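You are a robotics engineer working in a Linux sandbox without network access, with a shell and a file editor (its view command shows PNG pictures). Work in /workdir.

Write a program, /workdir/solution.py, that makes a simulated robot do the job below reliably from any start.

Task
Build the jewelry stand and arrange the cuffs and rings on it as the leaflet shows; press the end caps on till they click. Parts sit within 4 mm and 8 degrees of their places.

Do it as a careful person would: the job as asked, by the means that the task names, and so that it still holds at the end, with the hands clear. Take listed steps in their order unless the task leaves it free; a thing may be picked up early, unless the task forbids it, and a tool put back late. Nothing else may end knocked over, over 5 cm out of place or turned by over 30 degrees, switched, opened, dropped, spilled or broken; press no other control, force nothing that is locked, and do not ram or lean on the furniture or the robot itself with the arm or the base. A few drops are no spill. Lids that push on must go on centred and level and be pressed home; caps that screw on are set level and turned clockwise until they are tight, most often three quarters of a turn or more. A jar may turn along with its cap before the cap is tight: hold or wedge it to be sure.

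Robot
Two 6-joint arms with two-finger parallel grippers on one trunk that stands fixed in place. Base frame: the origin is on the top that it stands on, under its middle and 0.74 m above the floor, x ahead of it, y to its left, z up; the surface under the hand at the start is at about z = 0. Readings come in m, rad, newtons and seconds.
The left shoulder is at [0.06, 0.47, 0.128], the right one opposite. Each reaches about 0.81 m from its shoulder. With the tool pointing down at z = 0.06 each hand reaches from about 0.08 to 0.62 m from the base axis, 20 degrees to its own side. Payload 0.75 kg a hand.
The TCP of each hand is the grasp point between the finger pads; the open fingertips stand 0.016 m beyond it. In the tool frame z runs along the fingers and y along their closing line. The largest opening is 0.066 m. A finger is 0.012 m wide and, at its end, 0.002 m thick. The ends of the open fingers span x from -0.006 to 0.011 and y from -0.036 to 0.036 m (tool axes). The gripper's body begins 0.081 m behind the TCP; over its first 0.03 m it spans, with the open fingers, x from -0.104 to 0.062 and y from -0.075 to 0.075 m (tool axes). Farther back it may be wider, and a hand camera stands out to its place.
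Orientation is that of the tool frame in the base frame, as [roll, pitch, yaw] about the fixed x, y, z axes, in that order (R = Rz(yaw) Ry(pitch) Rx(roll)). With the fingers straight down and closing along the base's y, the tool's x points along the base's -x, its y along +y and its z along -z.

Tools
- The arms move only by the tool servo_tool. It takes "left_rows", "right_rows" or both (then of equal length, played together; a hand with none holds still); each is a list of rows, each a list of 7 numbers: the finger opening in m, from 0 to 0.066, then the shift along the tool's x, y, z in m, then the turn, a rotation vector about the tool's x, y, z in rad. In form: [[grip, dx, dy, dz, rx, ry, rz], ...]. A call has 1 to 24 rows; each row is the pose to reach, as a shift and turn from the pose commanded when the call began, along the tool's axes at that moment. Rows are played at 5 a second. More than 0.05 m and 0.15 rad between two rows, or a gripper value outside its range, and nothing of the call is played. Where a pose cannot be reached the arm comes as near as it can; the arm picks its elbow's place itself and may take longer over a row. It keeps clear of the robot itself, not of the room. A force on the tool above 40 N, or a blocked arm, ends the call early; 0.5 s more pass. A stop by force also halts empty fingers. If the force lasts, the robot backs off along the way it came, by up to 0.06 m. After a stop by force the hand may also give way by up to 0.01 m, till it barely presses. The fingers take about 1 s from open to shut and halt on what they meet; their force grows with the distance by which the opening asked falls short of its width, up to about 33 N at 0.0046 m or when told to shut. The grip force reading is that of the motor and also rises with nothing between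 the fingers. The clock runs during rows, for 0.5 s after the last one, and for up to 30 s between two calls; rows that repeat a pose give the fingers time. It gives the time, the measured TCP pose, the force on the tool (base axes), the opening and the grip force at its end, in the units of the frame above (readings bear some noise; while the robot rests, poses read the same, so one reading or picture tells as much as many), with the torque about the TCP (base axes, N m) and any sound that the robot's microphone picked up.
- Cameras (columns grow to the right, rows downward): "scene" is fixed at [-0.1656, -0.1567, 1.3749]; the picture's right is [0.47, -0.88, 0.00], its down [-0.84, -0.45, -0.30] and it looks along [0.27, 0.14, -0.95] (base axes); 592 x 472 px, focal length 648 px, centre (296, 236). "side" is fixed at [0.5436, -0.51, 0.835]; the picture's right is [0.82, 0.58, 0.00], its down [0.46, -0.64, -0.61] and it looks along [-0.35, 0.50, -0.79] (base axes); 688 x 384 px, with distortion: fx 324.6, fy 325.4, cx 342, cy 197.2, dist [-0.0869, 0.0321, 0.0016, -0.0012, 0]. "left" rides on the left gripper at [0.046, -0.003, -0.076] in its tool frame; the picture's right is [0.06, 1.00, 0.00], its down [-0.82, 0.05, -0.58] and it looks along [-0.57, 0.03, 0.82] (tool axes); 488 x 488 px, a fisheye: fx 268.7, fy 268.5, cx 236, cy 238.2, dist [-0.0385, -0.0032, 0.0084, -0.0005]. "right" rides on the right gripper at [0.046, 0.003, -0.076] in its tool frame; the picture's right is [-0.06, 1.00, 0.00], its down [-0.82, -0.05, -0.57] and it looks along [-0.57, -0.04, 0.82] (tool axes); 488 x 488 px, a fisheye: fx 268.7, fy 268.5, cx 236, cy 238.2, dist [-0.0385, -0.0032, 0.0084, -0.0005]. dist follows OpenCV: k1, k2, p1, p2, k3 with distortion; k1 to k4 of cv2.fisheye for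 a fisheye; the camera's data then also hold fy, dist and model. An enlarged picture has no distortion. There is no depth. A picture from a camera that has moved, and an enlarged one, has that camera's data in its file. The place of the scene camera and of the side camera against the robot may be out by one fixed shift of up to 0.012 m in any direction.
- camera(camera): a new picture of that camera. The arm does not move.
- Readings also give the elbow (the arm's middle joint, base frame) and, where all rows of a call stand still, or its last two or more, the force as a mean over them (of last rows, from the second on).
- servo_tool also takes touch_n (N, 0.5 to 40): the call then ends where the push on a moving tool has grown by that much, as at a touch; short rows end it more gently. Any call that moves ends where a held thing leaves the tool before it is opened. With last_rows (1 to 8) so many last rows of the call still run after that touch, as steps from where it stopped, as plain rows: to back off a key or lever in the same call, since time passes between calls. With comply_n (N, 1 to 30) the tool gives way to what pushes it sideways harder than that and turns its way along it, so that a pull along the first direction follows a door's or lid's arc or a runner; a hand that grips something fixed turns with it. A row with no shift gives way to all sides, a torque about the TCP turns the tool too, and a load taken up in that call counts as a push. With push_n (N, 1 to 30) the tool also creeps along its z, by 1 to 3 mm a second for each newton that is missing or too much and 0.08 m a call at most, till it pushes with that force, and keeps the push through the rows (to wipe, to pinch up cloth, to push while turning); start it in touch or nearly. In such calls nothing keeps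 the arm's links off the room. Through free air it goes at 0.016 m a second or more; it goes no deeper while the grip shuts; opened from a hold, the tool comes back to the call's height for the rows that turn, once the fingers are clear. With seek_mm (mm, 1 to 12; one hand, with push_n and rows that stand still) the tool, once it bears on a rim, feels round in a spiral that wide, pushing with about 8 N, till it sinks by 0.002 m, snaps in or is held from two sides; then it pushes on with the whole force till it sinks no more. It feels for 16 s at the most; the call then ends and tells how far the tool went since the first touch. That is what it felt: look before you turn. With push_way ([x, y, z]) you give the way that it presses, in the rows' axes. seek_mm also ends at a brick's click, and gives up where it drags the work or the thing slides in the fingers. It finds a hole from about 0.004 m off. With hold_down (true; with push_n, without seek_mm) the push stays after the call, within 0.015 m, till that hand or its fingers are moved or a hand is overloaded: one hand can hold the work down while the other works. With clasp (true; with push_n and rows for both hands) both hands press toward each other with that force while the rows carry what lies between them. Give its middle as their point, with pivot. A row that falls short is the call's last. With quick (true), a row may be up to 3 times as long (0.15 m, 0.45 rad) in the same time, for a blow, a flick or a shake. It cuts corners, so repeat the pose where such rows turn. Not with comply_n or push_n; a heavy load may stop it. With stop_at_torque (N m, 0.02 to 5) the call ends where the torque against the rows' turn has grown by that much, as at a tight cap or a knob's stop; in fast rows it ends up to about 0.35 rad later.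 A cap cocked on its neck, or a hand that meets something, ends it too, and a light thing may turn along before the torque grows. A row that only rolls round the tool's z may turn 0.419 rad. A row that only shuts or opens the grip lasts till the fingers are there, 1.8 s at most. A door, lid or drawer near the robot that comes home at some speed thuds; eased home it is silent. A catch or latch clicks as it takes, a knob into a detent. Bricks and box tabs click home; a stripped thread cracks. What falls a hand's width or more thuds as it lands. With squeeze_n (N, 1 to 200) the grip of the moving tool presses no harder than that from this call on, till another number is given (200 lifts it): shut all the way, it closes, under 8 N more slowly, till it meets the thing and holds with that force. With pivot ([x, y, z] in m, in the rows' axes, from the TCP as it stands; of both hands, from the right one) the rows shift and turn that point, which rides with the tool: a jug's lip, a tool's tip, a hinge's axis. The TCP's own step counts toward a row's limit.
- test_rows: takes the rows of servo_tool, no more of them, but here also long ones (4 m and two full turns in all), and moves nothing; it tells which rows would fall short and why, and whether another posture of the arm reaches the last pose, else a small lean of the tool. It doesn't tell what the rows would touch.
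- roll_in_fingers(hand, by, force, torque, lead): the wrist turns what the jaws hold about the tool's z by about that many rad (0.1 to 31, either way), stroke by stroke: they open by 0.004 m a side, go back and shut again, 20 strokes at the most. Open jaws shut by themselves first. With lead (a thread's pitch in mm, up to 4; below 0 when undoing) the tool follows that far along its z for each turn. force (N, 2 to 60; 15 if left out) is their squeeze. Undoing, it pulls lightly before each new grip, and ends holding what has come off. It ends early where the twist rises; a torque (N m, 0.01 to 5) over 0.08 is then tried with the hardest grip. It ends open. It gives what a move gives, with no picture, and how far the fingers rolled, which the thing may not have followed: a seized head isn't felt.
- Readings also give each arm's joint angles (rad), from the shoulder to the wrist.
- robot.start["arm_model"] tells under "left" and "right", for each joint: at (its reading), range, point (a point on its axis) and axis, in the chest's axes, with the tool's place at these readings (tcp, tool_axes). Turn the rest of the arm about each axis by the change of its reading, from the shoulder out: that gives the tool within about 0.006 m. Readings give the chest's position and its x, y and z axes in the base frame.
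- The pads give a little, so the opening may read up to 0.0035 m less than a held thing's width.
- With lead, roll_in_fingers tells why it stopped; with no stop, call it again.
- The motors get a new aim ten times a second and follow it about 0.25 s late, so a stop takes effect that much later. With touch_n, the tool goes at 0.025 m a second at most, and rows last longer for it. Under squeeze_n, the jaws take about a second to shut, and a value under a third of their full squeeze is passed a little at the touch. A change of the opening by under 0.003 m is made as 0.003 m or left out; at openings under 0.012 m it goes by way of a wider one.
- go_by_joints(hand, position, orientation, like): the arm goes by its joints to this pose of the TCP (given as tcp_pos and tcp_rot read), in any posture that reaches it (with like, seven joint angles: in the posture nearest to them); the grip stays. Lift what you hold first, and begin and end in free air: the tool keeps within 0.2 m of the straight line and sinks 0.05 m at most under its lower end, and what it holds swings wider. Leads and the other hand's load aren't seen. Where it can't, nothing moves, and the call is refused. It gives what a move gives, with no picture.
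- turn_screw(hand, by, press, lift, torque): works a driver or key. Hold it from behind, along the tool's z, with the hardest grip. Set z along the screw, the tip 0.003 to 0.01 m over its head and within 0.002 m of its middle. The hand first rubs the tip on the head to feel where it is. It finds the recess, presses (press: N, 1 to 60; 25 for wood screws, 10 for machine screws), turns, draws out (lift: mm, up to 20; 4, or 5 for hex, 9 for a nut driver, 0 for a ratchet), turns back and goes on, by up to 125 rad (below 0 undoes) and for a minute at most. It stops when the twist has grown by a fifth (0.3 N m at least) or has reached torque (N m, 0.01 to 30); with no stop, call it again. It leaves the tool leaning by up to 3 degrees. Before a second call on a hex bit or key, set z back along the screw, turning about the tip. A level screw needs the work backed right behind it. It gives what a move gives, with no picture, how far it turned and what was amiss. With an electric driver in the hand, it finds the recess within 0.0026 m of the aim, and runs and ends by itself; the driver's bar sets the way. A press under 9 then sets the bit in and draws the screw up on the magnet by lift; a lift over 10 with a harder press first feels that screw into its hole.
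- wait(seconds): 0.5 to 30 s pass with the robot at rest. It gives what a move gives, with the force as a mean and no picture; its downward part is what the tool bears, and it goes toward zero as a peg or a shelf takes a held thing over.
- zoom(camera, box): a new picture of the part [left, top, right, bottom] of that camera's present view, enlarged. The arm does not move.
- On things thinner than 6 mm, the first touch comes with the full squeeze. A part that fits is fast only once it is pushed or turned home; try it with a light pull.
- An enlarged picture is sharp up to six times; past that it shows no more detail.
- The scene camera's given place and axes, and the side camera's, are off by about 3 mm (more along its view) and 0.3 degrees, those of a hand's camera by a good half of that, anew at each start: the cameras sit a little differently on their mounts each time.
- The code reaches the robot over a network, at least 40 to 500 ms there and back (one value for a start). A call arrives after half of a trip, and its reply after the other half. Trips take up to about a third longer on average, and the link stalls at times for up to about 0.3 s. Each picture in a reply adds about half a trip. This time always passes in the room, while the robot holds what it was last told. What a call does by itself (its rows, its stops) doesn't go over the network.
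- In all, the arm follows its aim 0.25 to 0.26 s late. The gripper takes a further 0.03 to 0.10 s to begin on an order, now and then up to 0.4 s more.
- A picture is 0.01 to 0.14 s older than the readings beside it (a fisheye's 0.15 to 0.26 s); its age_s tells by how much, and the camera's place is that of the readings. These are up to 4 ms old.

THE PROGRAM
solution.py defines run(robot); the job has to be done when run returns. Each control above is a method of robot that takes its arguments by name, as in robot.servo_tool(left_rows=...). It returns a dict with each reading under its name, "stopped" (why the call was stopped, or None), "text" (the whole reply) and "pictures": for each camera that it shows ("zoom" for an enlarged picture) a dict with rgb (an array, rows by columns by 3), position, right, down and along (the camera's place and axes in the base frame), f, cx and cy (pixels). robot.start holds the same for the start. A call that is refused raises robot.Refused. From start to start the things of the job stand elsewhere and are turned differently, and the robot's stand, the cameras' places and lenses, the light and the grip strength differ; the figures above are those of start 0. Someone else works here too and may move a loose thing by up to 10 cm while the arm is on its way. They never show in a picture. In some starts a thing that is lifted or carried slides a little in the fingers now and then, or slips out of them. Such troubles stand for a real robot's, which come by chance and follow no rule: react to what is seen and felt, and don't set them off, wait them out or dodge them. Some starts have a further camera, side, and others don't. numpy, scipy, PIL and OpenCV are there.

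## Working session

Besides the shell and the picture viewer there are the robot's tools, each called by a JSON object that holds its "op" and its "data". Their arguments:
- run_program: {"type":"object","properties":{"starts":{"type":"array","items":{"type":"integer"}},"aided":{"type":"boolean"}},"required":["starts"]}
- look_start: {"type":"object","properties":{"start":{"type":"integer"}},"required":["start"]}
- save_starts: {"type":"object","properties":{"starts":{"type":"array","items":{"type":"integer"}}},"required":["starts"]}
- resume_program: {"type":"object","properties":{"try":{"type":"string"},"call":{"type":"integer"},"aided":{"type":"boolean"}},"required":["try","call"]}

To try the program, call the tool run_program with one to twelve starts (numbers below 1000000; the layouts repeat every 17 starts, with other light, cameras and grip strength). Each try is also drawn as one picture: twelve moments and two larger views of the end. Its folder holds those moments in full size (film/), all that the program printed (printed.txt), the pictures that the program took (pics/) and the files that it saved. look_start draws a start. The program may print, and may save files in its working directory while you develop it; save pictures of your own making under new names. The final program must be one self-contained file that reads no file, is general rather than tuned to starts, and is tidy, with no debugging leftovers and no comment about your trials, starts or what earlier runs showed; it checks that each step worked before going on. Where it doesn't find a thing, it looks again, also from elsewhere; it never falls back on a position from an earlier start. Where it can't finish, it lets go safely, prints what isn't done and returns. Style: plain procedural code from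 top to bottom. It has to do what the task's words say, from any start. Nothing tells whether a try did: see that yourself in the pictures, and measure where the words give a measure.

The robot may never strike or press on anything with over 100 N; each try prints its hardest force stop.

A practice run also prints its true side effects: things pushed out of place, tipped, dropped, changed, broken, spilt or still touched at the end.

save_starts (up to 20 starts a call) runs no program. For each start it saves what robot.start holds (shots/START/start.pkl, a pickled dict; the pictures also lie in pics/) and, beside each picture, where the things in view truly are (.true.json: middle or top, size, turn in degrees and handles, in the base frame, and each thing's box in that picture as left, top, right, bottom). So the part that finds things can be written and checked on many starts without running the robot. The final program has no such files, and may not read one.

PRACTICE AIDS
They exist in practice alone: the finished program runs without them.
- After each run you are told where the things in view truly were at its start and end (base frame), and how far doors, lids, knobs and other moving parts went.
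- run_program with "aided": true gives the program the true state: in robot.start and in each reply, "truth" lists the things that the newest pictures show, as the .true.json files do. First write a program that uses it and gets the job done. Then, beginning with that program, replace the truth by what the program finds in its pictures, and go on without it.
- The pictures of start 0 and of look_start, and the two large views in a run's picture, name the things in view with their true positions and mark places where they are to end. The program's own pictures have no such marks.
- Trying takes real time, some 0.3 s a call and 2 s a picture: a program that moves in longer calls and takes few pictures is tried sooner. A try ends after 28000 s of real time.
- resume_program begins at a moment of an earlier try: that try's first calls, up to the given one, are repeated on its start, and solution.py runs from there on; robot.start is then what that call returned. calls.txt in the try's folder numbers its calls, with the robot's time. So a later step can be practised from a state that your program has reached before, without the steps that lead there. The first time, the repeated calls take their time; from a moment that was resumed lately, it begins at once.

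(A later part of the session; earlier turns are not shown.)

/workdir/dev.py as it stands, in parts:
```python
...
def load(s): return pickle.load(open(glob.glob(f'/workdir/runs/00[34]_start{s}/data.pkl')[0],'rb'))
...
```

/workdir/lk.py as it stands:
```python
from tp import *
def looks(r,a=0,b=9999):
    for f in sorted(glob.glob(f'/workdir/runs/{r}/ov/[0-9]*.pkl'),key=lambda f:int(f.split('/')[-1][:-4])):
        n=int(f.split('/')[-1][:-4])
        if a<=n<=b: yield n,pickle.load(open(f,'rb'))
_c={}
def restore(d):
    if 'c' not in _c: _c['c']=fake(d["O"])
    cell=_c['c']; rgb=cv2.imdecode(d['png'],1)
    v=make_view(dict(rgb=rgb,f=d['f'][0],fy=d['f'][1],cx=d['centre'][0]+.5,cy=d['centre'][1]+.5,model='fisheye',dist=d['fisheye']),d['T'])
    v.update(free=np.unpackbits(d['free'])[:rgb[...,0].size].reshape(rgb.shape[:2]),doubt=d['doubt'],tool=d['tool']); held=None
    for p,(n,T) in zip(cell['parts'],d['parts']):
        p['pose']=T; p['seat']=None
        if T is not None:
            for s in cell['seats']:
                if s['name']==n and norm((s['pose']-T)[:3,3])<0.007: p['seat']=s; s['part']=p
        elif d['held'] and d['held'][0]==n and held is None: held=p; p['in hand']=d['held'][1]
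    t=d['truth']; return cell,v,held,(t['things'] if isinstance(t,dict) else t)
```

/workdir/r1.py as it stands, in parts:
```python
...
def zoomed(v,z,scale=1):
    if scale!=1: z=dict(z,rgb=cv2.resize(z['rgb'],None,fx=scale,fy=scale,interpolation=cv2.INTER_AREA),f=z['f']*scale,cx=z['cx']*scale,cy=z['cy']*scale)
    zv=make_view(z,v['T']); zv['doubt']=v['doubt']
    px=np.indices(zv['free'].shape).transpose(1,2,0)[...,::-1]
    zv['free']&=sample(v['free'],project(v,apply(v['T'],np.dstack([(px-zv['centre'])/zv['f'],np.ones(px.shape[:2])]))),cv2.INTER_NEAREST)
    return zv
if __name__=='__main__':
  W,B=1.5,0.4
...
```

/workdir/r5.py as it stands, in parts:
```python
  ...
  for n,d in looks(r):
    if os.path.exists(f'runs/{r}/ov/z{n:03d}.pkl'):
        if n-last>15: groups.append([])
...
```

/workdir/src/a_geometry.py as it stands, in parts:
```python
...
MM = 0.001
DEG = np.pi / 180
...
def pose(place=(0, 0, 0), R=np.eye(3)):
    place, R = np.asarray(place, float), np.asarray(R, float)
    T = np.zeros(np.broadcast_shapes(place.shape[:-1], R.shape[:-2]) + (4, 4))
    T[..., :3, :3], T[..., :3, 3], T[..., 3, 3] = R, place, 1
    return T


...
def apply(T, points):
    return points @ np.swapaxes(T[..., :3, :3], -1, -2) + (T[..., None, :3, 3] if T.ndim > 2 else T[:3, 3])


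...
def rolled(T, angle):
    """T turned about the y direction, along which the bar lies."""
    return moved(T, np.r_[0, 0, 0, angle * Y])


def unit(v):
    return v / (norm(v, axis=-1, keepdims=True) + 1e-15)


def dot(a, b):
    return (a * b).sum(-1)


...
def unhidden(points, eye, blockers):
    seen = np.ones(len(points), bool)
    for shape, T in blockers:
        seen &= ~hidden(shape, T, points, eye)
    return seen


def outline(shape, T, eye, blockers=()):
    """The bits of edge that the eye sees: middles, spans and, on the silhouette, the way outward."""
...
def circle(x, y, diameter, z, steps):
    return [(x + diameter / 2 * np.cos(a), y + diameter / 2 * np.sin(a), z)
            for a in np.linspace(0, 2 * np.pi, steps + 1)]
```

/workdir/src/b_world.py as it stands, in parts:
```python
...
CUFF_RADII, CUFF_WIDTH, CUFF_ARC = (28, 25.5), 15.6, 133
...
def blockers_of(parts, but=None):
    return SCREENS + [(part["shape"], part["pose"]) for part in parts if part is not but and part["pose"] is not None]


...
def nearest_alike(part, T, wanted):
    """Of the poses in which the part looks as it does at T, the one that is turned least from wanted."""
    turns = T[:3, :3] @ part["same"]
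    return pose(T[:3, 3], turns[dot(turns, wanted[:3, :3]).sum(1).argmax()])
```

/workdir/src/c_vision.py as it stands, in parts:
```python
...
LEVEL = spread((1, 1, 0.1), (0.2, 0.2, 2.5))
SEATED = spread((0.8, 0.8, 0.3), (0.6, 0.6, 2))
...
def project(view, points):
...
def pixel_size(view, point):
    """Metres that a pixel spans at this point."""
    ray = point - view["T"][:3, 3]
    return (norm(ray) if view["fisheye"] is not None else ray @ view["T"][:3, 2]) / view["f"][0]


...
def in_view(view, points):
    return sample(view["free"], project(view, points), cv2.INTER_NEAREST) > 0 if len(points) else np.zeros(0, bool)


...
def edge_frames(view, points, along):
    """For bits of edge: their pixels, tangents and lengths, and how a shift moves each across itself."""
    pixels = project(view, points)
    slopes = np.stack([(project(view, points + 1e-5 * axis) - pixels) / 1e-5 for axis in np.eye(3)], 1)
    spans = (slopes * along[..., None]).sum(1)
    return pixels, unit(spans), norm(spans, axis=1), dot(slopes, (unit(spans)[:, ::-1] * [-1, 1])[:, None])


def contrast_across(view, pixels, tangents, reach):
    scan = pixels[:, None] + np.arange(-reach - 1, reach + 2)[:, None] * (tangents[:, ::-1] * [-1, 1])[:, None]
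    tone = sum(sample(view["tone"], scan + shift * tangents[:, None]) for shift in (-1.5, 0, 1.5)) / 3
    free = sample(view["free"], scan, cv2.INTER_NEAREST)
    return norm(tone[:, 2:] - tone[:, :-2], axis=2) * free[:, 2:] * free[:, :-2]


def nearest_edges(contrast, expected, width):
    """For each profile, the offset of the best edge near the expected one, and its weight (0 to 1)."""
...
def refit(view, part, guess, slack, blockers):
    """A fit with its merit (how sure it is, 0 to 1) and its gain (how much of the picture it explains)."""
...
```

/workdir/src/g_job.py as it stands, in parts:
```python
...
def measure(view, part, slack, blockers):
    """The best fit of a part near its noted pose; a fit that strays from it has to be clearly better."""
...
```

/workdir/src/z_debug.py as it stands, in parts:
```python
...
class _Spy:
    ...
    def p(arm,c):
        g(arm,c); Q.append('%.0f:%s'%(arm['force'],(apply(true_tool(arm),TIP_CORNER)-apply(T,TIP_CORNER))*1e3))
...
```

```bash
cd /workdir && export OMP_NUM_THREADS=1 OPENBLAS_NUM_THREADS=1 && cat > r6.py <<'E'
from lk import *
from r1 import zoomed
import sys,os,tp
def groups_of(r):
  groups=[]; last=-99
  for n,d in looks(r):
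    if os.path.exists(f'runs/{r}/ov/z{n:03d}.pkl'):
        if n-last>15: groups.append([])
        last=n; groups[-1].append((n,d))
  return groups
if __name__=='__main__':
  r,gi,k=sys.argv[1],int(sys.argv[2]),int(sys.argv[3])
  g=groups_of(r)[gi]; Z_=[]
  for n,d in g:
    cell,v,held,truth=restore(d); Z_.append(zoomed(v,pickle.load(open(f'runs/{r}/ov/z{n:03d}.pkl','rb'))['zoom']))
  s=cell['seats'][k]; p=s['part']; bl=blockers_of(cell['parts'],p); level=pose(p["pose"][:3, 3], nearest_alike(p, s["pose"], p["pose"])[:3, :3])
  ims=[]
  for view in Z_:
    x=refit(view,p,level,LEVEL,bl); T=x['pose']
    im=(255*(view['rgb']/255)**0.6).astype(np.uint8).copy(); im[view['free']==0]//=2
    K=2; im=cv2.resize(im,None,fx=K,fy=K,interpolation=cv2.INTER_CUBIC)
    eye, angles = view["T"][:3, 3], np.arange(71, 200, 2) * DEG
    axis = T[:3, 0] * np.sign(T[1, 0]); slant = unit(eye - T[:3, 3]) @ axis
    print('sup %.2f slant %.2f'%(x['support'],slant), view['rgb'].shape)
    for side in (1,-1):
        spokes = np.outer(np.sin(angles), side * np.cross(axis, Z)) + np.outer(np.cos(angles), Z)
        for radius in CUFF_RADII:
            points = T[:3, 3] + (np.sign(slant) * CUFF_WIDTH / 2 * axis + radius * spokes) * MM
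            pixels, tangents, spans, _ = edge_frames(view, points, np.gradient(points, axis=0))
            w = nearest_edges(contrast_across(view, pixels, tangents, 6), 0 * angles, 2)[1]
            vis=in_view(view, points) * unhidden(points, eye, bl)
            print('  %+d'%side,''.join((str(min(9,int(a*10))) if b else '.')+('|' if abs(an/DEG-133)<.1 else '') for a,b,an in zip(w,vis,angles)))
            for u,a,b,an in zip(pixels,w,vis,angles):
                if b: cv2.circle(im,tuple(np.rint(((u+.5)*K-.5)*16).astype(int).tolist()),16 if abs(an/DEG-133)>.1 else 50,(0,255,0) if a>.35 else (255,0,0),-1,cv2.LINE_AA,4)
    c=((project(view,T[:3,3]-Z*0.008)+.5)*K).astype(int); h=int(0.045/pixel_size(view,T[:3,3])*K)
    im=cv2.copyMakeBorder(im,999,999,999,999,cv2.BORDER_CONSTANT)[c[1]+999-h:c[1]+999+h,c[0]+999-h:c[0]+999+h]
    ims.append(cv2.resize(im,(500,500),interpolation=cv2.INTER_AREA))
  while len(ims)<6: ims.append(0*ims[0])
  cv2.imwrite('v/r6.png',np.vstack([np.hstack(ims[:3]),np.hstack(ims[3:6])])[...,::-1])
E
python3 r6.py 029_start1047 0 8
```

```text
sup 0.55 slant 0.73 (488, 488, 3)
  +1 55566667888.....................|.................................
  +1 776665555.......................|.................................
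  -1 999999999999999999988910........|.................................
  -1 9981244322211222211000..........|.................................
sup 0.74 slant 0.83 (488, 488, 3)
  +1 ................................|...............1000000055........
  +1 ................................|..............100000000330.......
  -1 88888887776666666777777777888998|65400149730..........5500000001..
  -1 78758888888888877788778878888888|8668512.............033000000001.
sup 0.71 slant 0.56 (488, 488, 3)
  +1 ................................|..................151000000000000
  +1 ................................|...................22100000000000
  -1 88888777665666666777776656666678|9677888886531000000000000151.....
  -1 88887688888888888888777756899999|983000000000000000000000122......
sup 0.63 slant -0.39 (488, 488, 3)
  +1 41..............................|.................................
  +1 2...............................|.................................
  -1 3002456789999999999999999999999.|.................................
  -1 7766765444444455556666567643....|.................................
sup 0.60 slant -0.15 (488, 488, 3)
  +1 ................................|.........000000001000000000000013
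  +1 ................................|..........00000000000000000000000
  -1 77777888887776665425433000013466|544444433223331000000000000010000
  -1 77777777888888888888888888876666|666654321000000000000000000000000
sup 0.75 slant 0.02 (488, 488, 3)
  +1 ................................|.........111000000000111111223344
  +1 ................................|..........10000020000111111122233
  -1 88889999999999987666666776544453|234455443225544332211111100000000
  -1 88778899999999999999887766666651|255665555544333222111111100002000
```

View /workdir/v/r6.png

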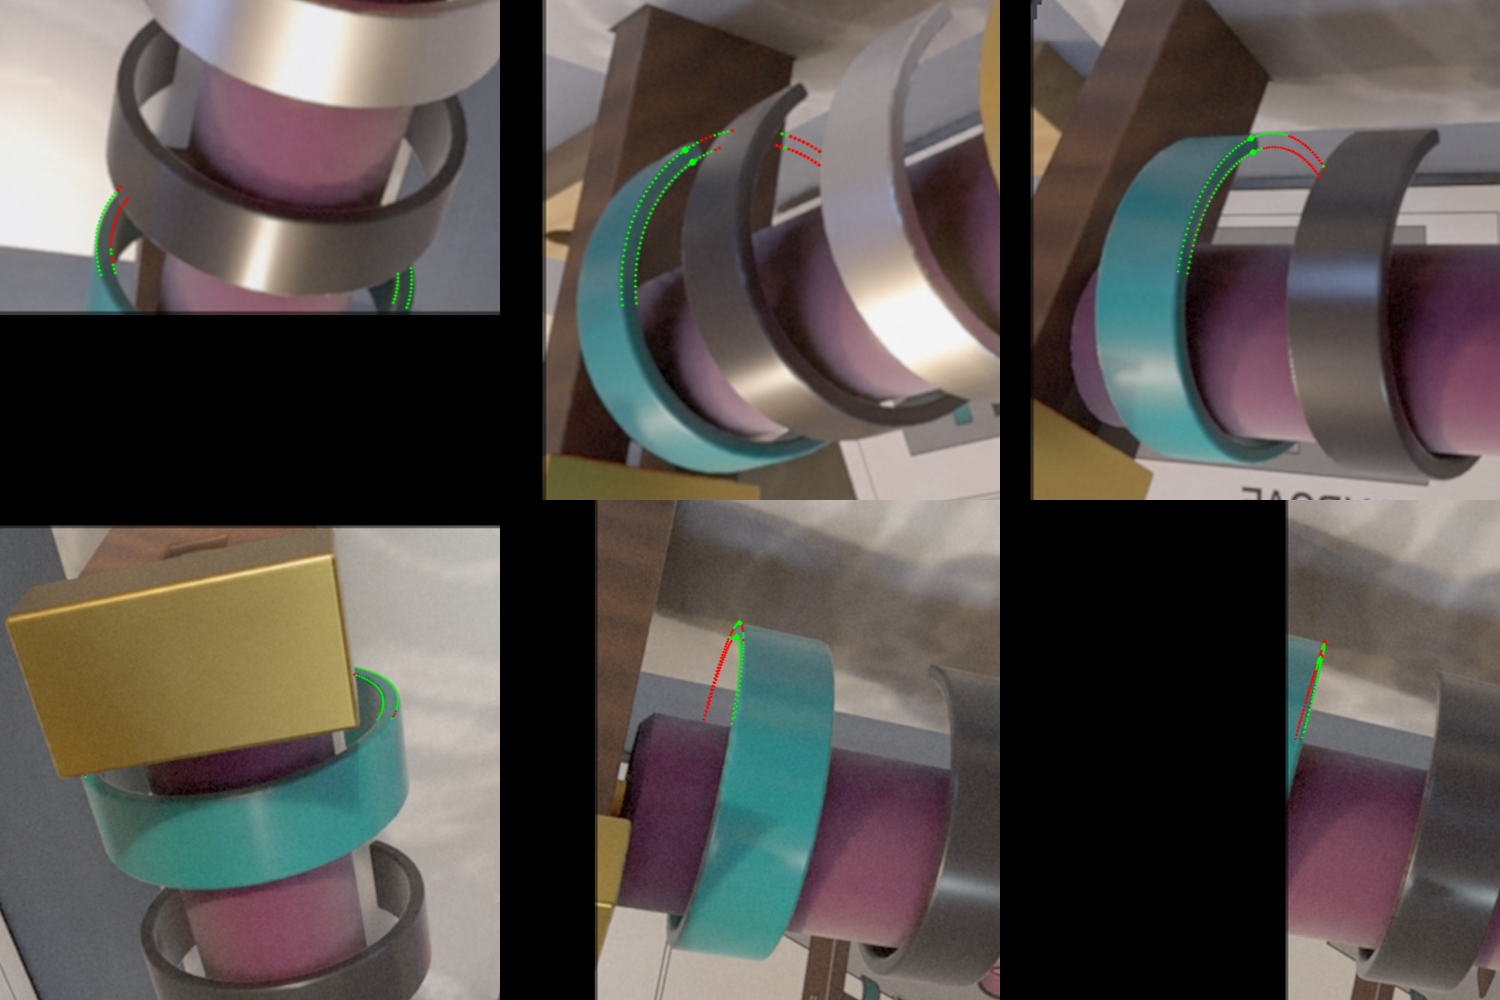

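```bash
cd /workdir && export OMP_NUM_THREADS=1 OPENBLAS_NUM_THREADS=1 && cat > r7.py <<'E'
from r6 import *
def features(view,T,bl,part):
    eye, angles = view["T"][:3, 3], np.arange(71, 200, 2) * DEG
    axis = T[:3, 0] * np.sign(T[1, 0]); slant = unit(eye - T[:3, 3]) @ axis
    F=dict(slant=slant); mm=pixel_size(view, T[:3, 3]) / MM
    for side in (1,-1):
        spokes = np.outer(np.sin(angles), side * np.cross(axis, Z)) + np.outer(np.cos(angles), Z)
        for key,s,radius in (('no',1,28),('ni',1,25.5),('fo',-1,28),('fi',-1,25.5)):
            points = T[:3, 3] + (s*np.sign(slant) * CUFF_WIDTH / 2 * axis + radius * spokes) * MM
            pixels, tangents, spans, _ = edge_frames(view, points, np.gradient(points, axis=0))
            w = nearest_edges(contrast_across(view, pixels, tangents, 6), 0 * angles, 2)[1]
            F[side,key]=(w,spans*mm,in_view(view, points) * unhidden(points, eye, bl),dot(spokes,unit(eye-points)))
    # whole-outline scan
    S=[]
    for roll in np.arange(-54,55,2)*DEG:
        points,along,out=outline(part['shape'],rolled(T,roll),eye,bl)
        keep=in_view(view,points)&(points[:,2]<T[2,3]+10*MM)
        if keep.sum()<3: S.append(None); continue
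        points,along,out=points[keep],along[keep],out[keep]
        pixels,tangents,spans,_=edge_frames(view,points,along)
        w=nearest_edges(contrast_across(view,pixels,tangents,6),np.zeros(len(pixels)),2)[1]
        loc=apply(inv(rolled(T,roll)),points)
        S.append(np.c_[w,spans*mm,np.abs(unit(along)@axis),norm(out,axis=1)>0,np.abs(np.arctan2(loc[:,1],loc[:,2]))/DEG].astype(np.float32))
    F['scan']=S
    return F
for r in sys.argv[1:]:
  rows=[]
  for g in groups_of(r):
    Z_=[]
    for n,d in g:
        cell,v,held,truth=restore(d); Z_.append(zoomed(v,pickle.load(open(f'runs/{r}/ov/z{n:03d}.pkl','rb'))['zoom']))
    for s in cell['seats'][5:9]:
        p=s['part']
        if p is None or p['seat'] is not s: continue
        bl=blockers_of(cell['parts'],p); level=pose(p["pose"][:3, 3], nearest_alike(p, s["pose"], p["pose"])[:3, :3])
        rs=[(v,refit(v,p,level,LEVEL,bl)) for v in Z_]; rs=[(v,x) for v,x in rs if x['support']>.4 and x['length']>2*p['shape']['radius']]
        t=[x for x in truth if p['colour'] in x['name'] and 'cuff' in x['name']]
        rows.append((r,g[0][0],p['colour'],t[0]['tilt'] if t else None,[dict(features(v,x['pose'],bl,p),sup=x['support']) for v,x in rs]))
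  pickle.dump(rows,open(f'v/roll_{r}.pkl','wb')); print(r,len(rows),flush=True)
E
R=$(ls runs/*/ov/z*.pkl | cut -d/ -f2 | sort -u); echo $R
A=$(echo "$R" | awk 'NR%2==0'); B=$(echo "$R" | awk 'NR%2==1'); time (python3 r7.py $A & python3 r7.py $B; wait)
```

```text
025_start1030 026_start1030 028_start1022 028_start1025 028_start1035 028_start1036 029_start1042 029_start1045 029_start1047 029_start1049 029_start1050 029_start1052
025_start1030 4
026_start1030 4
028_start1022 4
028_start1025 4
028_start1035 12
029_start1042 4
028_start1036 16
029_start1045 4
029_start1047 16
029_start1050 4
029_start1049 16
029_start1052 4
real	0m40.397s
user	1m13.446s
sys	0m1.300s
```

```bash
cd /workdir && export OMP_NUM_THREADS=1 OPENBLAS_NUM_THREADS=1 && cat > r8.py <<'E'
import pickle,glob,numpy as np,sys
rows=sum([pickle.load(open(f,'rb')) for f in sorted(glob.glob('v/roll_*.pkl'))],[])
RL=np.arange(-54,55,2); ang=np.arange(71,200,2)
def rim(F,th=.35,cap=1,keys=('no','ni'),sl=.25,mode='sum'):
    e=0.*RL
    if abs(F['slant'])<sl: return e
    for side in (1,-1):
        W=[F[side,k] for k in keys]
        if mode=='sum': g=sum((np.minimum(w,cap)-th)*s*v for w,s,v,_ in W)
        else: g=(np.minimum(np.min([w for w,*_ in W],0),cap)-th)*sum(s for w,s,v,_ in W)*np.min([v for w,s,v,_ in W],0)
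        e+=np.interp(133+side*RL,ang-1,np.cumsum(g))
    return e
def scan(F,th=.4,cap=1,wend=1,wrim=1):
    e=0.*RL
    for i,S in enumerate(F['scan']):
        if S is None: continue
        end=(S[:,2]>.9)&(S[:,4]>130); r=(S[:,2]<.9)
        e[i]=((np.minimum(S[:,0],cap)-th)*S[:,1]*(wend*end+wrim*r)).sum()
    return e
def test(name,f,prior=.06,show=False):
    E=[];M=[];out=[]
    for r,n,c,t,Fs in rows:
        e=sum(f(F) for F in Fs)+0*RL-prior*np.abs(RL); b=RL[e.argmax()]
        E.append(abs(b)-t); 
        wrong=np.abs(np.abs(RL)-t)>6; M.append(e[~wrong].max()-e[wrong].max())
        if show and (t>5 or abs(E[-1])>3): print('   ',r,n,c,t,b,'margin %.1f'%M[-1],'vs level %.1f'%(e.max()-e[np.abs(RL)<=6].max()))
    E=np.array(E); print('%-30s bias %.1f rms %.1f max %d  n>4: %d  margins'%(name,E.mean(),np.sqrt((E**2).mean()),np.abs(E).max(),(np.abs(E)>4).sum()),np.percentile(M,[0,5,20,50]).round(1))
if __name__=='__main__':
  test('old',rim,show=True)
  for th,cap in((.35,.6),(.4,1),(.45,1),(.3,.5),(.25,.4)): test('rim %s %s'%(th,cap),lambda F:rim(F,th,cap))
  for th,cap in((.35,1),(.25,1),(.2,.4),(.3,.6)): test('min %s %s'%(th,cap),lambda F:rim(F,th,cap,mode='min'))
  for th,cap,we,wr in((.4,1,1,1),(.4,1,1,0),(.4,1,0,1),(.4,1,2,1),(.35,.6,1,1),(.5,1,1,1),(.3,1,1,1),(.3,.5,1,1),(.4,.7,1,1)): test('scan %s %s %s %s'%(th,cap,we,wr),lambda F:scan(F,th,cap,we,wr))
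E
python3 r8.py
```

```text
    025_start1030 885 gold 20 -20 margin 1.9 vs level 3.5
    025_start1030 885 silver 24 -18 margin 0.1 vs level 1.1
    025_start1030 885 black 24 -24 margin 4.4 vs level 11.6
    025_start1030 885 teal 13 -14 margin 0.6 vs level 1.5
    026_start1030 885 gold 20 -20 margin 6.2 vs level 14.4
    026_start1030 885 silver 24 -24 margin 4.2 vs level 15.4
    026_start1030 885 black 24 -24 margin 8.4 vs level 23.2
    026_start1030 885 teal 13 -14 margin 3.0 vs level 5.2
    028_start1022 866 teal 6 4 margin 1.5 vs level 0.0
    028_start1025 971 gold 44 0 margin -2.3 vs level 0.0
    028_start1025 971 silver 43 0 margin -2.3 vs level 0.0
    028_start1025 971 black 22 -22 margin 0.8 vs level 6.1
    028_start1025 971 teal 14 -20 margin 0.0 vs level 4.0
    028_start1036 852 gold 13 -14 margin 1.3 vs level 1.8
    028_start1036 852 silver 14 -12 margin 0.8 vs level 2.4
    028_start1036 852 black 15 -14 margin 2.9 vs level 5.4
    028_start1036 852 teal 8 -8 margin 3.4 vs level 1.0
    028_start1036 1000 gold 7 -6 margin 1.9 vs level 0.0
    028_start1036 1000 silver 10 -16 margin 0.4 vs level 2.5
    028_start1036 1000 black 9 -10 margin 1.0 vs level 1.6
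    028_start1036 1122 silver 10 -10 margin 0.5 vs level 1.6
    029_start1045 1067 black 3 -8 margin 0.1 vs level 0.1
    029_start1047 830 teal 4 -18 margin -0.4 vs level 0.4
    029_start1047 890 black 1 -6 margin 0.2 vs level 0.0
    029_start1047 890 teal 12 12 margin 2.6 vs level 2.2
    029_start1047 985 black 8 8 margin 3.5 vs level 1.0
    029_start1047 985 teal 3 -14 margin -0.5 vs level 0.5
    029_start1047 1093 silver 0 4 margin 0.5 vs level 0.0
    029_start1047 1093 teal 11 12 margin 3.2 vs level 2.5
    029_start1049 894 black 3 -18 margin -0.3 vs level 0.3
    029_start1049 894 teal 3 -20 margin -0.9 vs level 1.1
    029_start1049 986 black 1 -8 margin -0.1 vs level 0.1
    029_start1049 986 teal 15 16 margin 3.2 vs level 4.4
    029_start1049 1087 black 2 -8 margin 0.1 vs level 0.1
    029_start1049 1164 black 1 -8 margin -0.0 vs level 0.0
old                            bias 0.5 rms 7.4 max 44  n>4: 14  margins [-2.3 -0.3  0.5  1.9]
rim 0.35 0.6                   bias -0.6 rms 6.7 max 44  n>4: 6  margins [-2.3  0.2  0.8  1.7]
rim 0.4 1                      bias -0.3 rms 6.8 max 44  n>4: 6  margins [-2.3  0.1  0.8  2.2]
rim 0.45 1                     bias -0.9 rms 7.0 max 44  n>4: 7  margins [-2.3  0.   1.   2.3]
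rim 0.3 0.5                    bias -0.6 rms 6.7 max 44  n>4: 6  margins [-2.3  0.1  0.7  1.4]
rim 0.25 0.4                   bias -0.5 rms 6.9 max 44  n>4: 6  margins [-2.3  0.   0.5  1.1]
min 0.35 1                     bias -0.5 rms 8.3 max 44  n>4: 7  margins [-3.2 -0.1  1.3  2.5]
min 0.25 1                     bias -0.2 rms 7.0 max 44  n>4: 9  margins [-2.3  0.   1.2  1.9]
min 0.2 0.4                    bias -0.7 rms 6.7 max 44  n>4: 7  margins [-2.3  0.1  0.8  1.5]
min 0.3 0.6                    bias -0.7 rms 7.3 max 44  n>4: 5  margins [-2.3  0.2  1.2  2.1]
scan 0.4 1 1 1                 bias -0.9 rms 7.0 max 44  n>4: 3  margins [-42.7   2.4   5.2  11.6]
scan 0.4 1 1 0                 bias 0.5 rms 13.7 max 54  n>4: 17  margins [-19.4  -5.4   1.3   6.6]
scan 0.4 1 0 1                 bias 0.4 rms 6.9 max 44  n>4: 10  margins [-28.2  -1.3   2.    4.9]
scan 0.4 1 2 1                 bias -1.3 rms 7.5 max 44  n>4: 8  margins [-59.8  -0.9   8.3  19.7]
scan 0.35 0.6 1 1              bias -0.1 rms 6.4 max 44  n>4: 7  margins [-19.8   0.4   4.4   7.7]
scan 0.5 1 1 1                 bias -0.9 rms 7.0 max 44  n>4: 3  margins [-40.7   3.2   7.   12.1]
scan 0.3 1 1 1                 bias -0.6 rms 7.0 max 44  n>4: 3  margins [-44.6   0.3   4.3  10.5]
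scan 0.3 0.5 1 1               bias -0.2 rms 6.6 max 44  n>4: 6  margins [-15.5  -1.    3.2   6.3]
scan 0.4 0.7 1 1               bias -0.6 rms 6.6 max 44  n>4: 3  margins [-26.2   1.7   5.1   9.5]
```

```bash
cd /workdir && export OMP_NUM_THREADS=1 OPENBLAS_NUM_THREADS=1 && cat > r9.py <<'E'
from r8 import *
def plain(F,th,cap=1):
    return np.array([0 if S is None else ((np.minimum(S[:,0],cap)-th)*S[:,1]).sum() for S in F['scan']])
test('scan .45',lambda F:scan(F,.45),show=True)
for th in (.35,.4,.45,.5): test('plain %s'%th,lambda F:plain(F,th))
for p in (0,.1,.2,.3): test('scan .45 prior %s'%p,lambda F:scan(F,.45),prior=p)
for r,n,c,t,Fs in rows:
    if t>40:
        print(c,t,len(Fs))
        for F in Fs: print('  %.2f %.2f'%(F['slant'],F['sup']),scan(F,.45)[::2].round().astype(int).tolist())
E
python3 r9.py
```

```text
    025_start1030 885 gold 20 -24 margin 6.3 vs level 6.8
    025_start1030 885 silver 24 0 margin -3.1 vs level 0.0
    025_start1030 885 black 24 -24 margin 11.4 vs level 28.8
    025_start1030 885 teal 13 -10 margin 8.2 vs level 8.2
    026_start1030 885 gold 20 -20 margin 19.5 vs level 26.9
    026_start1030 885 silver 24 -24 margin 63.2 vs level 72.3
    026_start1030 885 black 24 -24 margin 54.2 vs level 87.8
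    026_start1030 885 teal 13 -14 margin 15.4 vs level 15.4
    028_start1022 866 teal 6 4 margin 32.7 vs level 0.0
    028_start1025 971 gold 44 0 margin -2.3 vs level 0.0
    028_start1025 971 silver 43 0 margin -41.7 vs level 0.0
    028_start1025 971 black 22 -18 margin 9.3 vs level 16.5
    028_start1025 971 teal 14 -16 margin 6.6 vs level 6.6
    028_start1036 852 gold 13 -12 margin 0.8 vs level 0.8
    028_start1036 852 silver 14 -12 margin 9.9 vs level 9.9
    028_start1036 852 black 15 -14 margin 4.8 vs level 4.8
    028_start1036 852 teal 8 -10 margin 27.5 vs level 14.4
    028_start1036 1000 gold 7 -10 margin 9.8 vs level 3.6
    028_start1036 1000 silver 10 -10 margin 19.4 vs level 19.4
    028_start1036 1000 black 9 -10 margin 16.9 vs level 15.1
    028_start1036 1122 silver 10 -10 margin 20.5 vs level 12.7
    029_start1047 830 silver 0 4 margin 19.0 vs level 0.0
    029_start1047 890 teal 12 10 margin 11.1 vs level 11.1
    029_start1047 985 black 8 8 margin 38.0 vs level 19.0
    029_start1047 1093 teal 11 10 margin 25.3 vs level 25.3
    029_start1049 986 teal 15 14 margin 26.8 vs level 26.8
scan .45                       bias -0.8 rms 7.0 max 44  n>4: 3  margins [-41.7   2.9   6.4  11.4]
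plain 0.35                     bias 0.1 rms 7.0 max 44  n>4: 8  margins [-40.1  -0.5   3.8   7.9]
plain 0.4                      bias -0.1 rms 6.8 max 44  n>4: 6  margins [-40.6   0.1   5.4   9.1]
plain 0.45                     bias -0.2 rms 6.8 max 44  n>4: 6  margins [-41.1   0.4   6.3  10.7]
plain 0.5                      bias -0.5 rms 7.2 max 44  n>4: 7  margins [-41.6  -0.2   6.7  11.9]
scan .45 prior 0               bias -0.2 rms 5.4 max 43  n>4: 3  margins [-39.4   2.5   6.   11.8]
scan .45 prior 0.1             bias -0.9 rms 7.0 max 44  n>4: 3  margins [-43.2   3.2   6.6  11.3]
scan .45 prior 0.2             bias -1.0 rms 7.1 max 44  n>4: 4  margins [-47.    3.4   7.2  11.9]
scan .45 prior 0.3             bias -1.0 rms 7.1 max 44  n>4: 4  margins [-50.8   1.8   7.7  12.7]
gold 44 0
silver 43 2
  0.18 0.46 [-13, -10, -8, -5, 1, 1, 5, 4, 8, 9, 6, 11, 13, 16, 21, 7, 18, 12, -4, 5, 1, 0, -12, -6, -16, -16, -19, -22]
  -0.19 0.46 [-9, -4, 1, 6, 10, 13, 14, 17, 20, 24, 26, 31, 33, 24, 23, 13, 13, 12, 4, 0, -9, -13, -14, -11, -17, -15, -14, -15]
```

```bash
cd /workdir && export OMP_NUM_THREADS=1 OPENBLAS_NUM_THREADS=1 && python3 r6.py 028_start1025 0 6 | grep sup; grep -a "inspect\|  roll" runs/028_start1025/log.txt | cut -c1-220
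```

```text
sup 0.35 slant 0.52 (488, 488, 3)
sup 0.31 slant 0.59 (488, 488, 3)
sup 0.46 slant 0.18 (488, 488, 3)
sup 0.27 slant -0.76 (488, 488, 3)
sup 0.24 slant -0.49 (488, 488, 3)
sup 0.46 slant -0.19 (488, 488, 3)
1710   roll teal cuff 6 -19 err[-1.1 -0.2 -0.1] tilt 19/14 [-2, -1, 0, 0, 0, -2, -4, -7, -10, -12, -16, -19, -22, -27, -32, -38, -45]
1710   roll black cuff 6 -27 err[-0.7  1.   0.3] tilt 27/22 [-8, -3, 0, 0, -3, -6, -9, -12, -15, -18, -24, -32, -38, -45, -52, -61, -69]
1710   roll silver cuff 6 -35 err[-0.3  0.2 -0.4] tilt 35/43 [0, 0, -1, -3, -4, -4, -6, -8, -9, -10, -11, -11, -10, -10, -12, -14, -19]
1710   roll gold cuff 3 -40 err[ 1.   0.2 -0.3] tilt 40/44 [0, -1, -3, -4, -6, -7, -9, -11, -15, -20, -25, -29, -33, -37, -40, -44, -50]
1710   inspect walnut upright True 0.83/0.80/1 0.76/0.75/3 0.79/0.78/3 0.75/0.73/2 0.82/0.79/2 0.77/0.74/2 0.66/0.66/2 0.64/0.63/1 [ 1.2 -1.3 -0.2] err[ 1.2 -1.3 -0.2] tilt 0/0
1710   inspect walnut upright True 0.73/0.59/1 0.60/0.47/4 0.00/0.00/0 0.53/0.48/1 0.80/0.79/1 0.46/0.34/1 0.58/0.58/3 0.58/0.57/3 [ 1.3  1.3 -0. ] err[ 1.3  1.3 -0. ] tilt 0/0
1710   inspect velvet bar True 0.69/0.66/1 0.83/0.73/1 0.79/0.74/2 0.77/0.74/2 0.51/0.48/1 0.65/0.41/2 0.72/0.66/2 0.69/0.66/2 [ 0.7 -0.4 -0.2] err[ 0.7 -1.4 -0.2] tilt 1/48
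1710   inspect gold cap True 0.86/0.82/6 0.67/0.66/6 0.63/0.55/6 0.74/0.72/7 0.78/0.74/7 0.68/0.63/5 0.69/0.66/3 0.65/0.60/2 [ 0.5  0.8 -0.1] err[0.5 0.8 0.9] tilt 1/0
1710   inspect gold cap True 0.73/0.62/7 0.69/0.55/6 0.57/0.46/1 0.64/0.58/3 0.73/0.73/6 0.83/0.80/4 0.69/0.53/2 0.73/0.62/7 [ 0.6  1.2 -0.6] err[0.6 1.2 0.4] tilt 1/0
1710   inspect gold cuff False 0.72/0.67/7 0.73/0.60/6 0.74/0.63/4 0.72/0.58/5 0.51/0.41/7 0.59/0.55/6 0.62/0.34/6 0.67/0.63/6 [2.6 0.2 0.1] err[ 1.   0.2 -0.3] tilt 40/44
1710   inspect silver cuff False 0.52/0.34/8 0.62/0.37/6 0.64/0.46/5 0.68/0.61/6 0.42/0.34/7 0.56/0.52/6 0.69/0.46/5 0.52/0.44/6 [3.  1.2 0.8] err[-0.3  0.2 -0.4] tilt 35/43
1710   inspect black cuff False 0.65/0.56/8 0.70/0.62/7 0.71/0.64/6 0.60/0.58/6 0.70/0.67/8 0.55/0.53/6 0.67/0.66/5 0.58/0.50/6 [ 0.1 -1.1  0.2] err[-0.7  1.   0.3] tilt 27/22
1710   inspect teal cuff False 0.65/0.62/7 0.68/0.64/6 0.71/0.62/6 0.67/0.58/6 0.78/0.65/4 0.74/0.68/5 0.71/0.54/5 0.70/0.63/5 [ 0.2 -0.2  0.7] err[-1.1 -0.2 -0.1] tilt 19/14
1710   inspect walnut cone True 0.00/0.00/0 0.00/0.00/0 0.74/0.42/2 0.69/0.54/2 0.76/0.55/1 0.71/0.53/2 0.77/0.54/2 0.64/0.57/2 [ 0.2  0.6 -0.1] err[ 0.2  0.6 -0.1] tilt 0/0
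1710   inspect walnut cone True 0.80/0.58/1 0.00/0.00/0 0.00/0.00/0 0.76/0.55/2 0.54/0.40/1 0.76/0.70/2 0.00/0.00/0 0.60/0.52/1 [ 0.3  0.4 -0. ] err[ 0.3  0.4 -0. ] tilt 0/0
1710   inspect gold ring True 0.00/0.00/1 0.00/0.00/0 0.82/0.76/5 0.81/0.68/3 0.00/0.00/0 0.56/0.36/3 0.57/0.24/1 0.71/0.58/3 [ 0.2 -0.9 -0.1] err[ 0.2  0.1 -0.6] tilt 0/0
1710   inspect silver ring True 0.83/0.73/2 0.00/0.00/0 0.45/0.27/2 0.54/0.43/5 0.89/0.79/1 0.71/0.63/1 0.00/0.00/0 0.78/0.70/3 [-1.4  2.   0.2] err[-1.4  1.  -0.3] tilt 0/0
1710   inspect red ring True 0.00/0.00/1 0.00/0.00/0 0.63/0.61/7 0.66/0.63/7 0.24/0.04/1 0.52/0.47/7 0.60/0.40/3 0.60/0.50/7 [ 0.1 -0.8 -0.1] err[ 0.1  0.2 -0.6] tilt 0/0
1710   inspect green ring True 0.56/0.31/3 0.00/0.00/0 0.00/0.00/0 0.66/0.60/6 0.63/0.58/7 0.56/0.54/7 0.00/0.00/0 0.58/0.52/7 [-0.5  0.1  0. ] err[-0.5  1.1 -0.5] tilt 0/0
1710   inspect pink dish True 0.66/0.56/9 0.74/0.72/9 0.68/0.63/8 0.66/0.60/8 0.52/0.38/6 0.00/0.00/0 0.69/0.66/8 0.56/0.46/6 [-0.6 -0.7 -0.1] err[ 0.4  0.3 -0.1] tilt 0/0
```

View /workdir/v/r6.png

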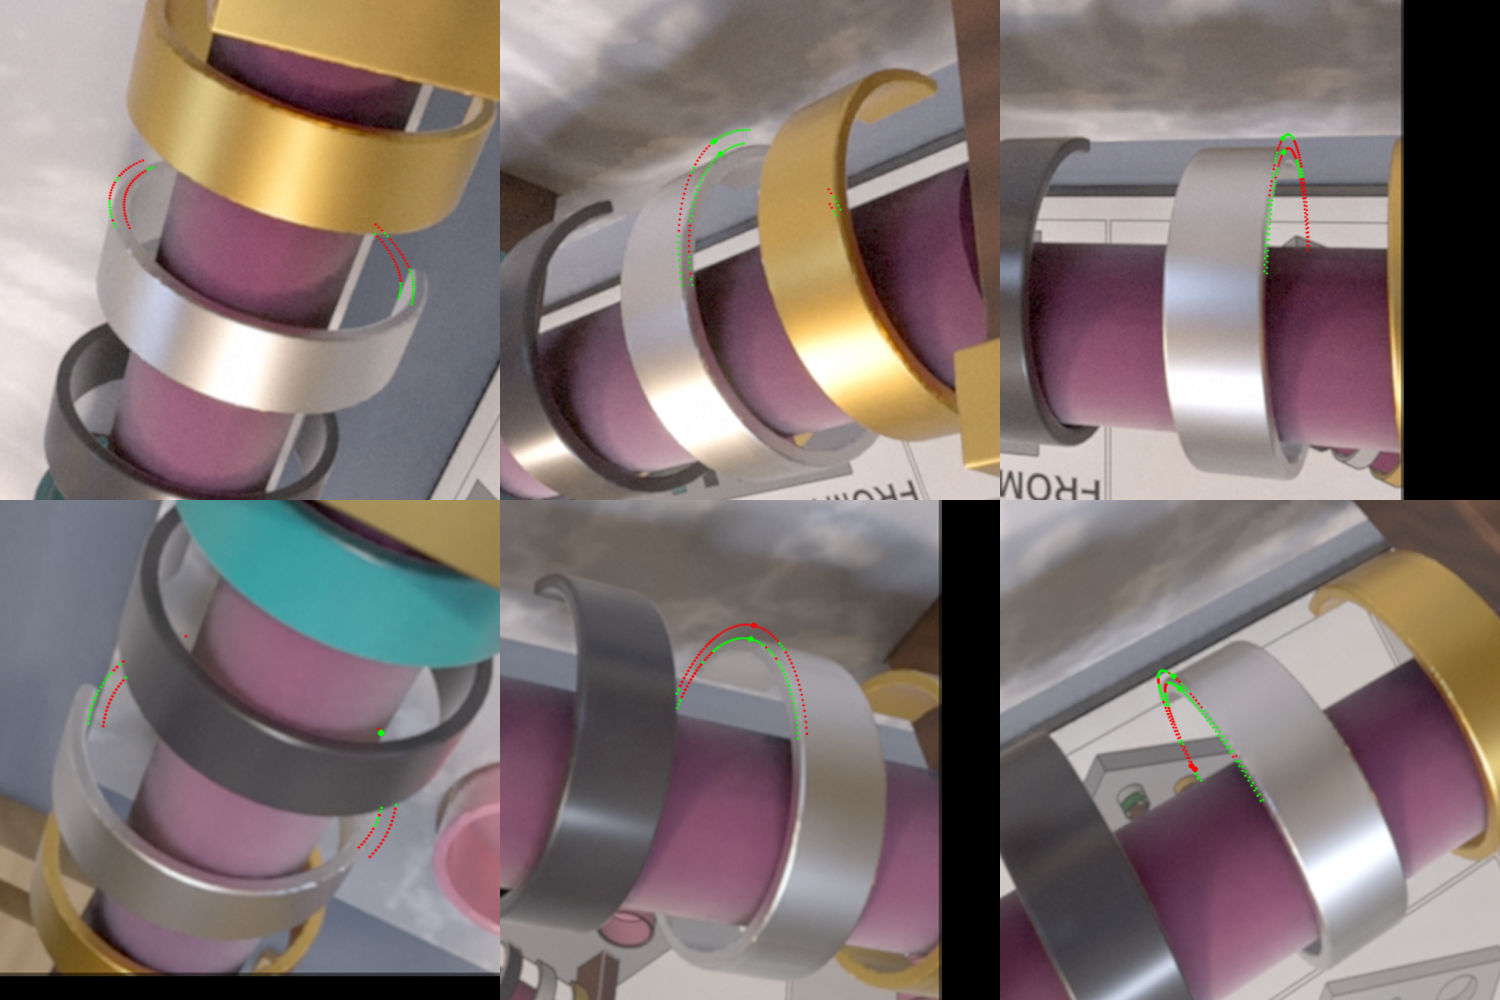

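```bash
cd /workdir && export OMP_NUM_THREADS=1 OPENBLAS_NUM_THREADS=1 && python3 - <<'E'
s=open('r7.py').read()
s=s.replace("    Z_=[]\n","    Z_=[]; V=[]\n").replace("Z_.append(zoomed","V.append(v); Z_.append(zoomed")
s=s.replace("        bl=blockers_of(cell['parts'],p); level","        bl=blockers_of(cell['parts'],p); found=[x for x in [measure(v,p,SEATED,bl) for v in V] if x['found']]\n        if found: p['pose']=max(found,key=lambda x:x['gain'])['pose']\n        level")
s=s.replace("cell['seats'][5:9]:","cell['seats'][5:9][::-1]:")
open('r7.py','w').write(s)
E
R=$(ls runs/*/ov/z*.pkl | cut -d/ -f2 | sort -u); A=$(echo "$R" | awk 'NR%2==0'); B=$(echo "$R" | awk 'NR%2==1'); (python3 r7.py $A & python3 r7.py $B; wait) >/dev/null; python3 r9.py; python3 r8.py | tail -20
```

```text
    025_start1030 885 teal 13 -10 margin 8.2 vs level 8.2
    025_start1030 885 black 24 -24 margin 11.0 vs level 27.9
    025_start1030 885 silver 24 2 margin -10.6 vs level 0.0
    025_start1030 885 gold 20 -22 margin 12.6 vs level 21.3
    026_start1030 885 teal 13 -12 margin 15.7 vs level 19.6
    026_start1030 885 black 24 -24 margin 56.0 vs level 87.7
    026_start1030 885 silver 24 -24 margin 63.1 vs level 78.1
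    026_start1030 885 gold 20 -20 margin 26.5 vs level 28.4
    028_start1022 866 teal 6 4 margin 30.1 vs level 0.0
    028_start1025 971 teal 14 -10 margin 8.1 vs level 8.1
    028_start1025 971 black 22 -24 margin 15.2 vs level 32.9
    028_start1025 971 silver 43 -6 margin -44.0 vs level 0.0
    028_start1025 971 gold 44 -46 margin 1.9 vs level 1.9
    028_start1035 980 silver 3 -10 margin -0.8 vs level 0.8
    028_start1036 852 teal 8 -10 margin 25.9 vs level 12.4
    028_start1036 852 black 15 -14 margin 5.0 vs level 5.0
    028_start1036 852 silver 14 -12 margin 10.0 vs level 10.0
    028_start1036 852 gold 13 -12 margin 3.9 vs level 3.9
    028_start1036 1000 black 9 -10 margin 18.7 vs level 15.7
    028_start1036 1000 silver 10 -10 margin 16.4 vs level 14.7
    028_start1036 1000 gold 7 -6 margin 6.1 vs level 0.0
    028_start1036 1122 silver 10 -10 margin 18.1 vs level 13.2
    029_start1047 890 teal 12 10 margin 11.7 vs level 11.7
    029_start1047 985 black 8 8 margin 37.7 vs level 18.9
    029_start1047 1093 teal 11 10 margin 28.8 vs level 28.8
    029_start1049 986 teal 15 14 margin 25.2 vs level 25.2
scan .45                       bias -0.3 rms 4.7 max 37  n>4: 3  margins [-44.    3.9   6.2  13.1]
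plain 0.35                     bias 0.8 rms 4.5 max 33  n>4: 9  margins [-34.4  -0.6   3.4   9.2]
plain 0.4                      bias 0.2 rms 4.7 max 33  n>4: 6  margins [-35.5  -0.3   4.1  10.2]
plain 0.45                     bias -0.2 rms 4.8 max 37  n>4: 4  margins [-36.8   1.2   4.9  11.4]
plain 0.5                      bias -0.4 rms 4.8 max 37  n>4: 2  margins [-38.4   2.1   5.5  12.4]
scan .45 prior 0               bias -0.2 rms 4.4 max 33  n>4: 3  margins [-42.3   3.6   6.2  13. ]
scan .45 prior 0.1             bias -0.3 rms 4.7 max 37  n>4: 3  margins [-45.3   3.9   6.2  13.4]
scan .45 prior 0.2             bias -0.8 rms 6.3 max 40  n>4: 3  margins [-48.5   3.2   7.1  13.9]
scan .45 prior 0.3             bias -0.9 rms 6.3 max 40  n>4: 3  margins [-51.7   2.3   7.2  14.5]
silver 43 3
  0.65 0.50 [11, 11, 13, 14, 16, 15, 13, 20, 19, 20, 20, 25, 23, 17, 20, 17, 16, 15, 16, 14, 10, 13, 12, 8, 9, 9, 2, -1]
  0.19 0.47 [-7, -3, -3, -5, 2, 5, 8, 6, 12, 11, 12, 14, 16, 18, 20, 11, 15, 17, 6, 2, 2, 3, -10, -9, -16, -11, -19, -22]
  -0.19 0.46 [-7, -1, 4, 8, 11, 14, 14, 19, 21, 24, 26, 31, 32, 22, 23, 13, 13, 11, 3, 0, -9, -13, -14, -10, -17, -15, -14, -15]
gold 44 3
  0.37 0.55 [10, 14, 15, 12, 12, 9, 10, 9, 9, 13, 12, 15, 10, 9, 6, 4, 4, 4, 4, 4, 5, 5, 5, 10, 9, 7, 2, -4]
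  0.55 0.61 [25, 28, 42, 33, 32, 32, 31, 33, 33, 35, 33, 39, 36, 34, 31, 26, 29, 15, 23, 19, 13, 1, -1, -5, 0, -9, -2, -13]
  -0.38 0.47 [18, 18, 25, 24, 22, 21, 19, 22, 18, 22, 18, 19, 16, 14, 4, -2, -3, -9, -12, -12, -15, -17, -20, -15, -21, -17, -18, -22]
    029_start1049 1087 black 2 -8 margin 0.0 vs level 0.1
old                            bias 0.9 rms 4.4 max 29  n>4: 9  margins [-1.4 -0.   0.5  1.9]
rim 0.35 0.6                   bias -0.1 rms 4.8 max 43  n>4: 4  margins [-1.6  0.3  0.8  1.9]
rim 0.4 1                      bias 0.3 rms 3.8 max 29  n>4: 6  margins [-1.4  0.1  0.9  2.2]
rim 0.45 1                     bias -0.0 rms 3.6 max 29  n>4: 6  margins [-1.4  0.2  1.1  2.6]
rim 0.3 0.5                    bias -0.1 rms 4.9 max 43  n>4: 5  margins [-1.7  0.2  0.7  1.5]
rim 0.25 0.4                   bias -0.2 rms 4.9 max 43  n>4: 5  margins [-1.8  0.2  0.5  1.2]
min 0.35 1                     bias -0.1 rms 5.8 max 43  n>4: 4  margins [-1.5  0.2  1.6  2.6]
min 0.25 1                     bias 0.1 rms 5.0 max 43  n>4: 5  margins [-2.6  0.3  1.2  1.9]
min 0.2 0.4                    bias -0.2 rms 4.9 max 43  n>4: 5  margins [-2.4  0.2  0.9  1.6]
min 0.3 0.6                    bias -0.5 rms 4.7 max 43  n>4: 2  margins [-2.3  0.3  1.3  2.2]
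scan 0.4 1 1 1                 bias -0.2 rms 4.4 max 33  n>4: 3  margins [-44.9   3.    6.   12.2]
scan 0.4 1 1 0                 bias -0.3 rms 11.5 max 54  n>4: 10  margins [-25.7  -5.1   1.9   7.6]
scan 0.4 1 0 1                 bias 1.2 rms 4.6 max 33  n>4: 10  margins [-29.4  -1.3   2.6   5.2]
scan 0.4 1 2 1                 bias -1.3 rms 6.5 max 40  n>4: 5  margins [-65.1   3.8   9.3  20.6]
scan 0.35 0.6 1 1              bias 0.1 rms 4.6 max 33  n>4: 5  margins [-22.1   0.5   4.2   8.6]
scan 0.5 1 1 1                 bias -0.3 rms 4.8 max 37  n>4: 3  margins [-43.6   3.4   7.   13.9]
scan 0.3 1 1 1                 bias -0.0 rms 4.4 max 33  n>4: 3  margins [-46.7   0.6   5.4  10.7]
scan 0.3 0.5 1 1               bias 0.1 rms 4.7 max 33  n>4: 6  margins [-14.7  -0.5   3.9   6.9]
scan 0.4 0.7 1 1               bias -0.2 rms 4.3 max 33  n>4: 2  margins [-29.6   2.1   4.9  10.9]
```

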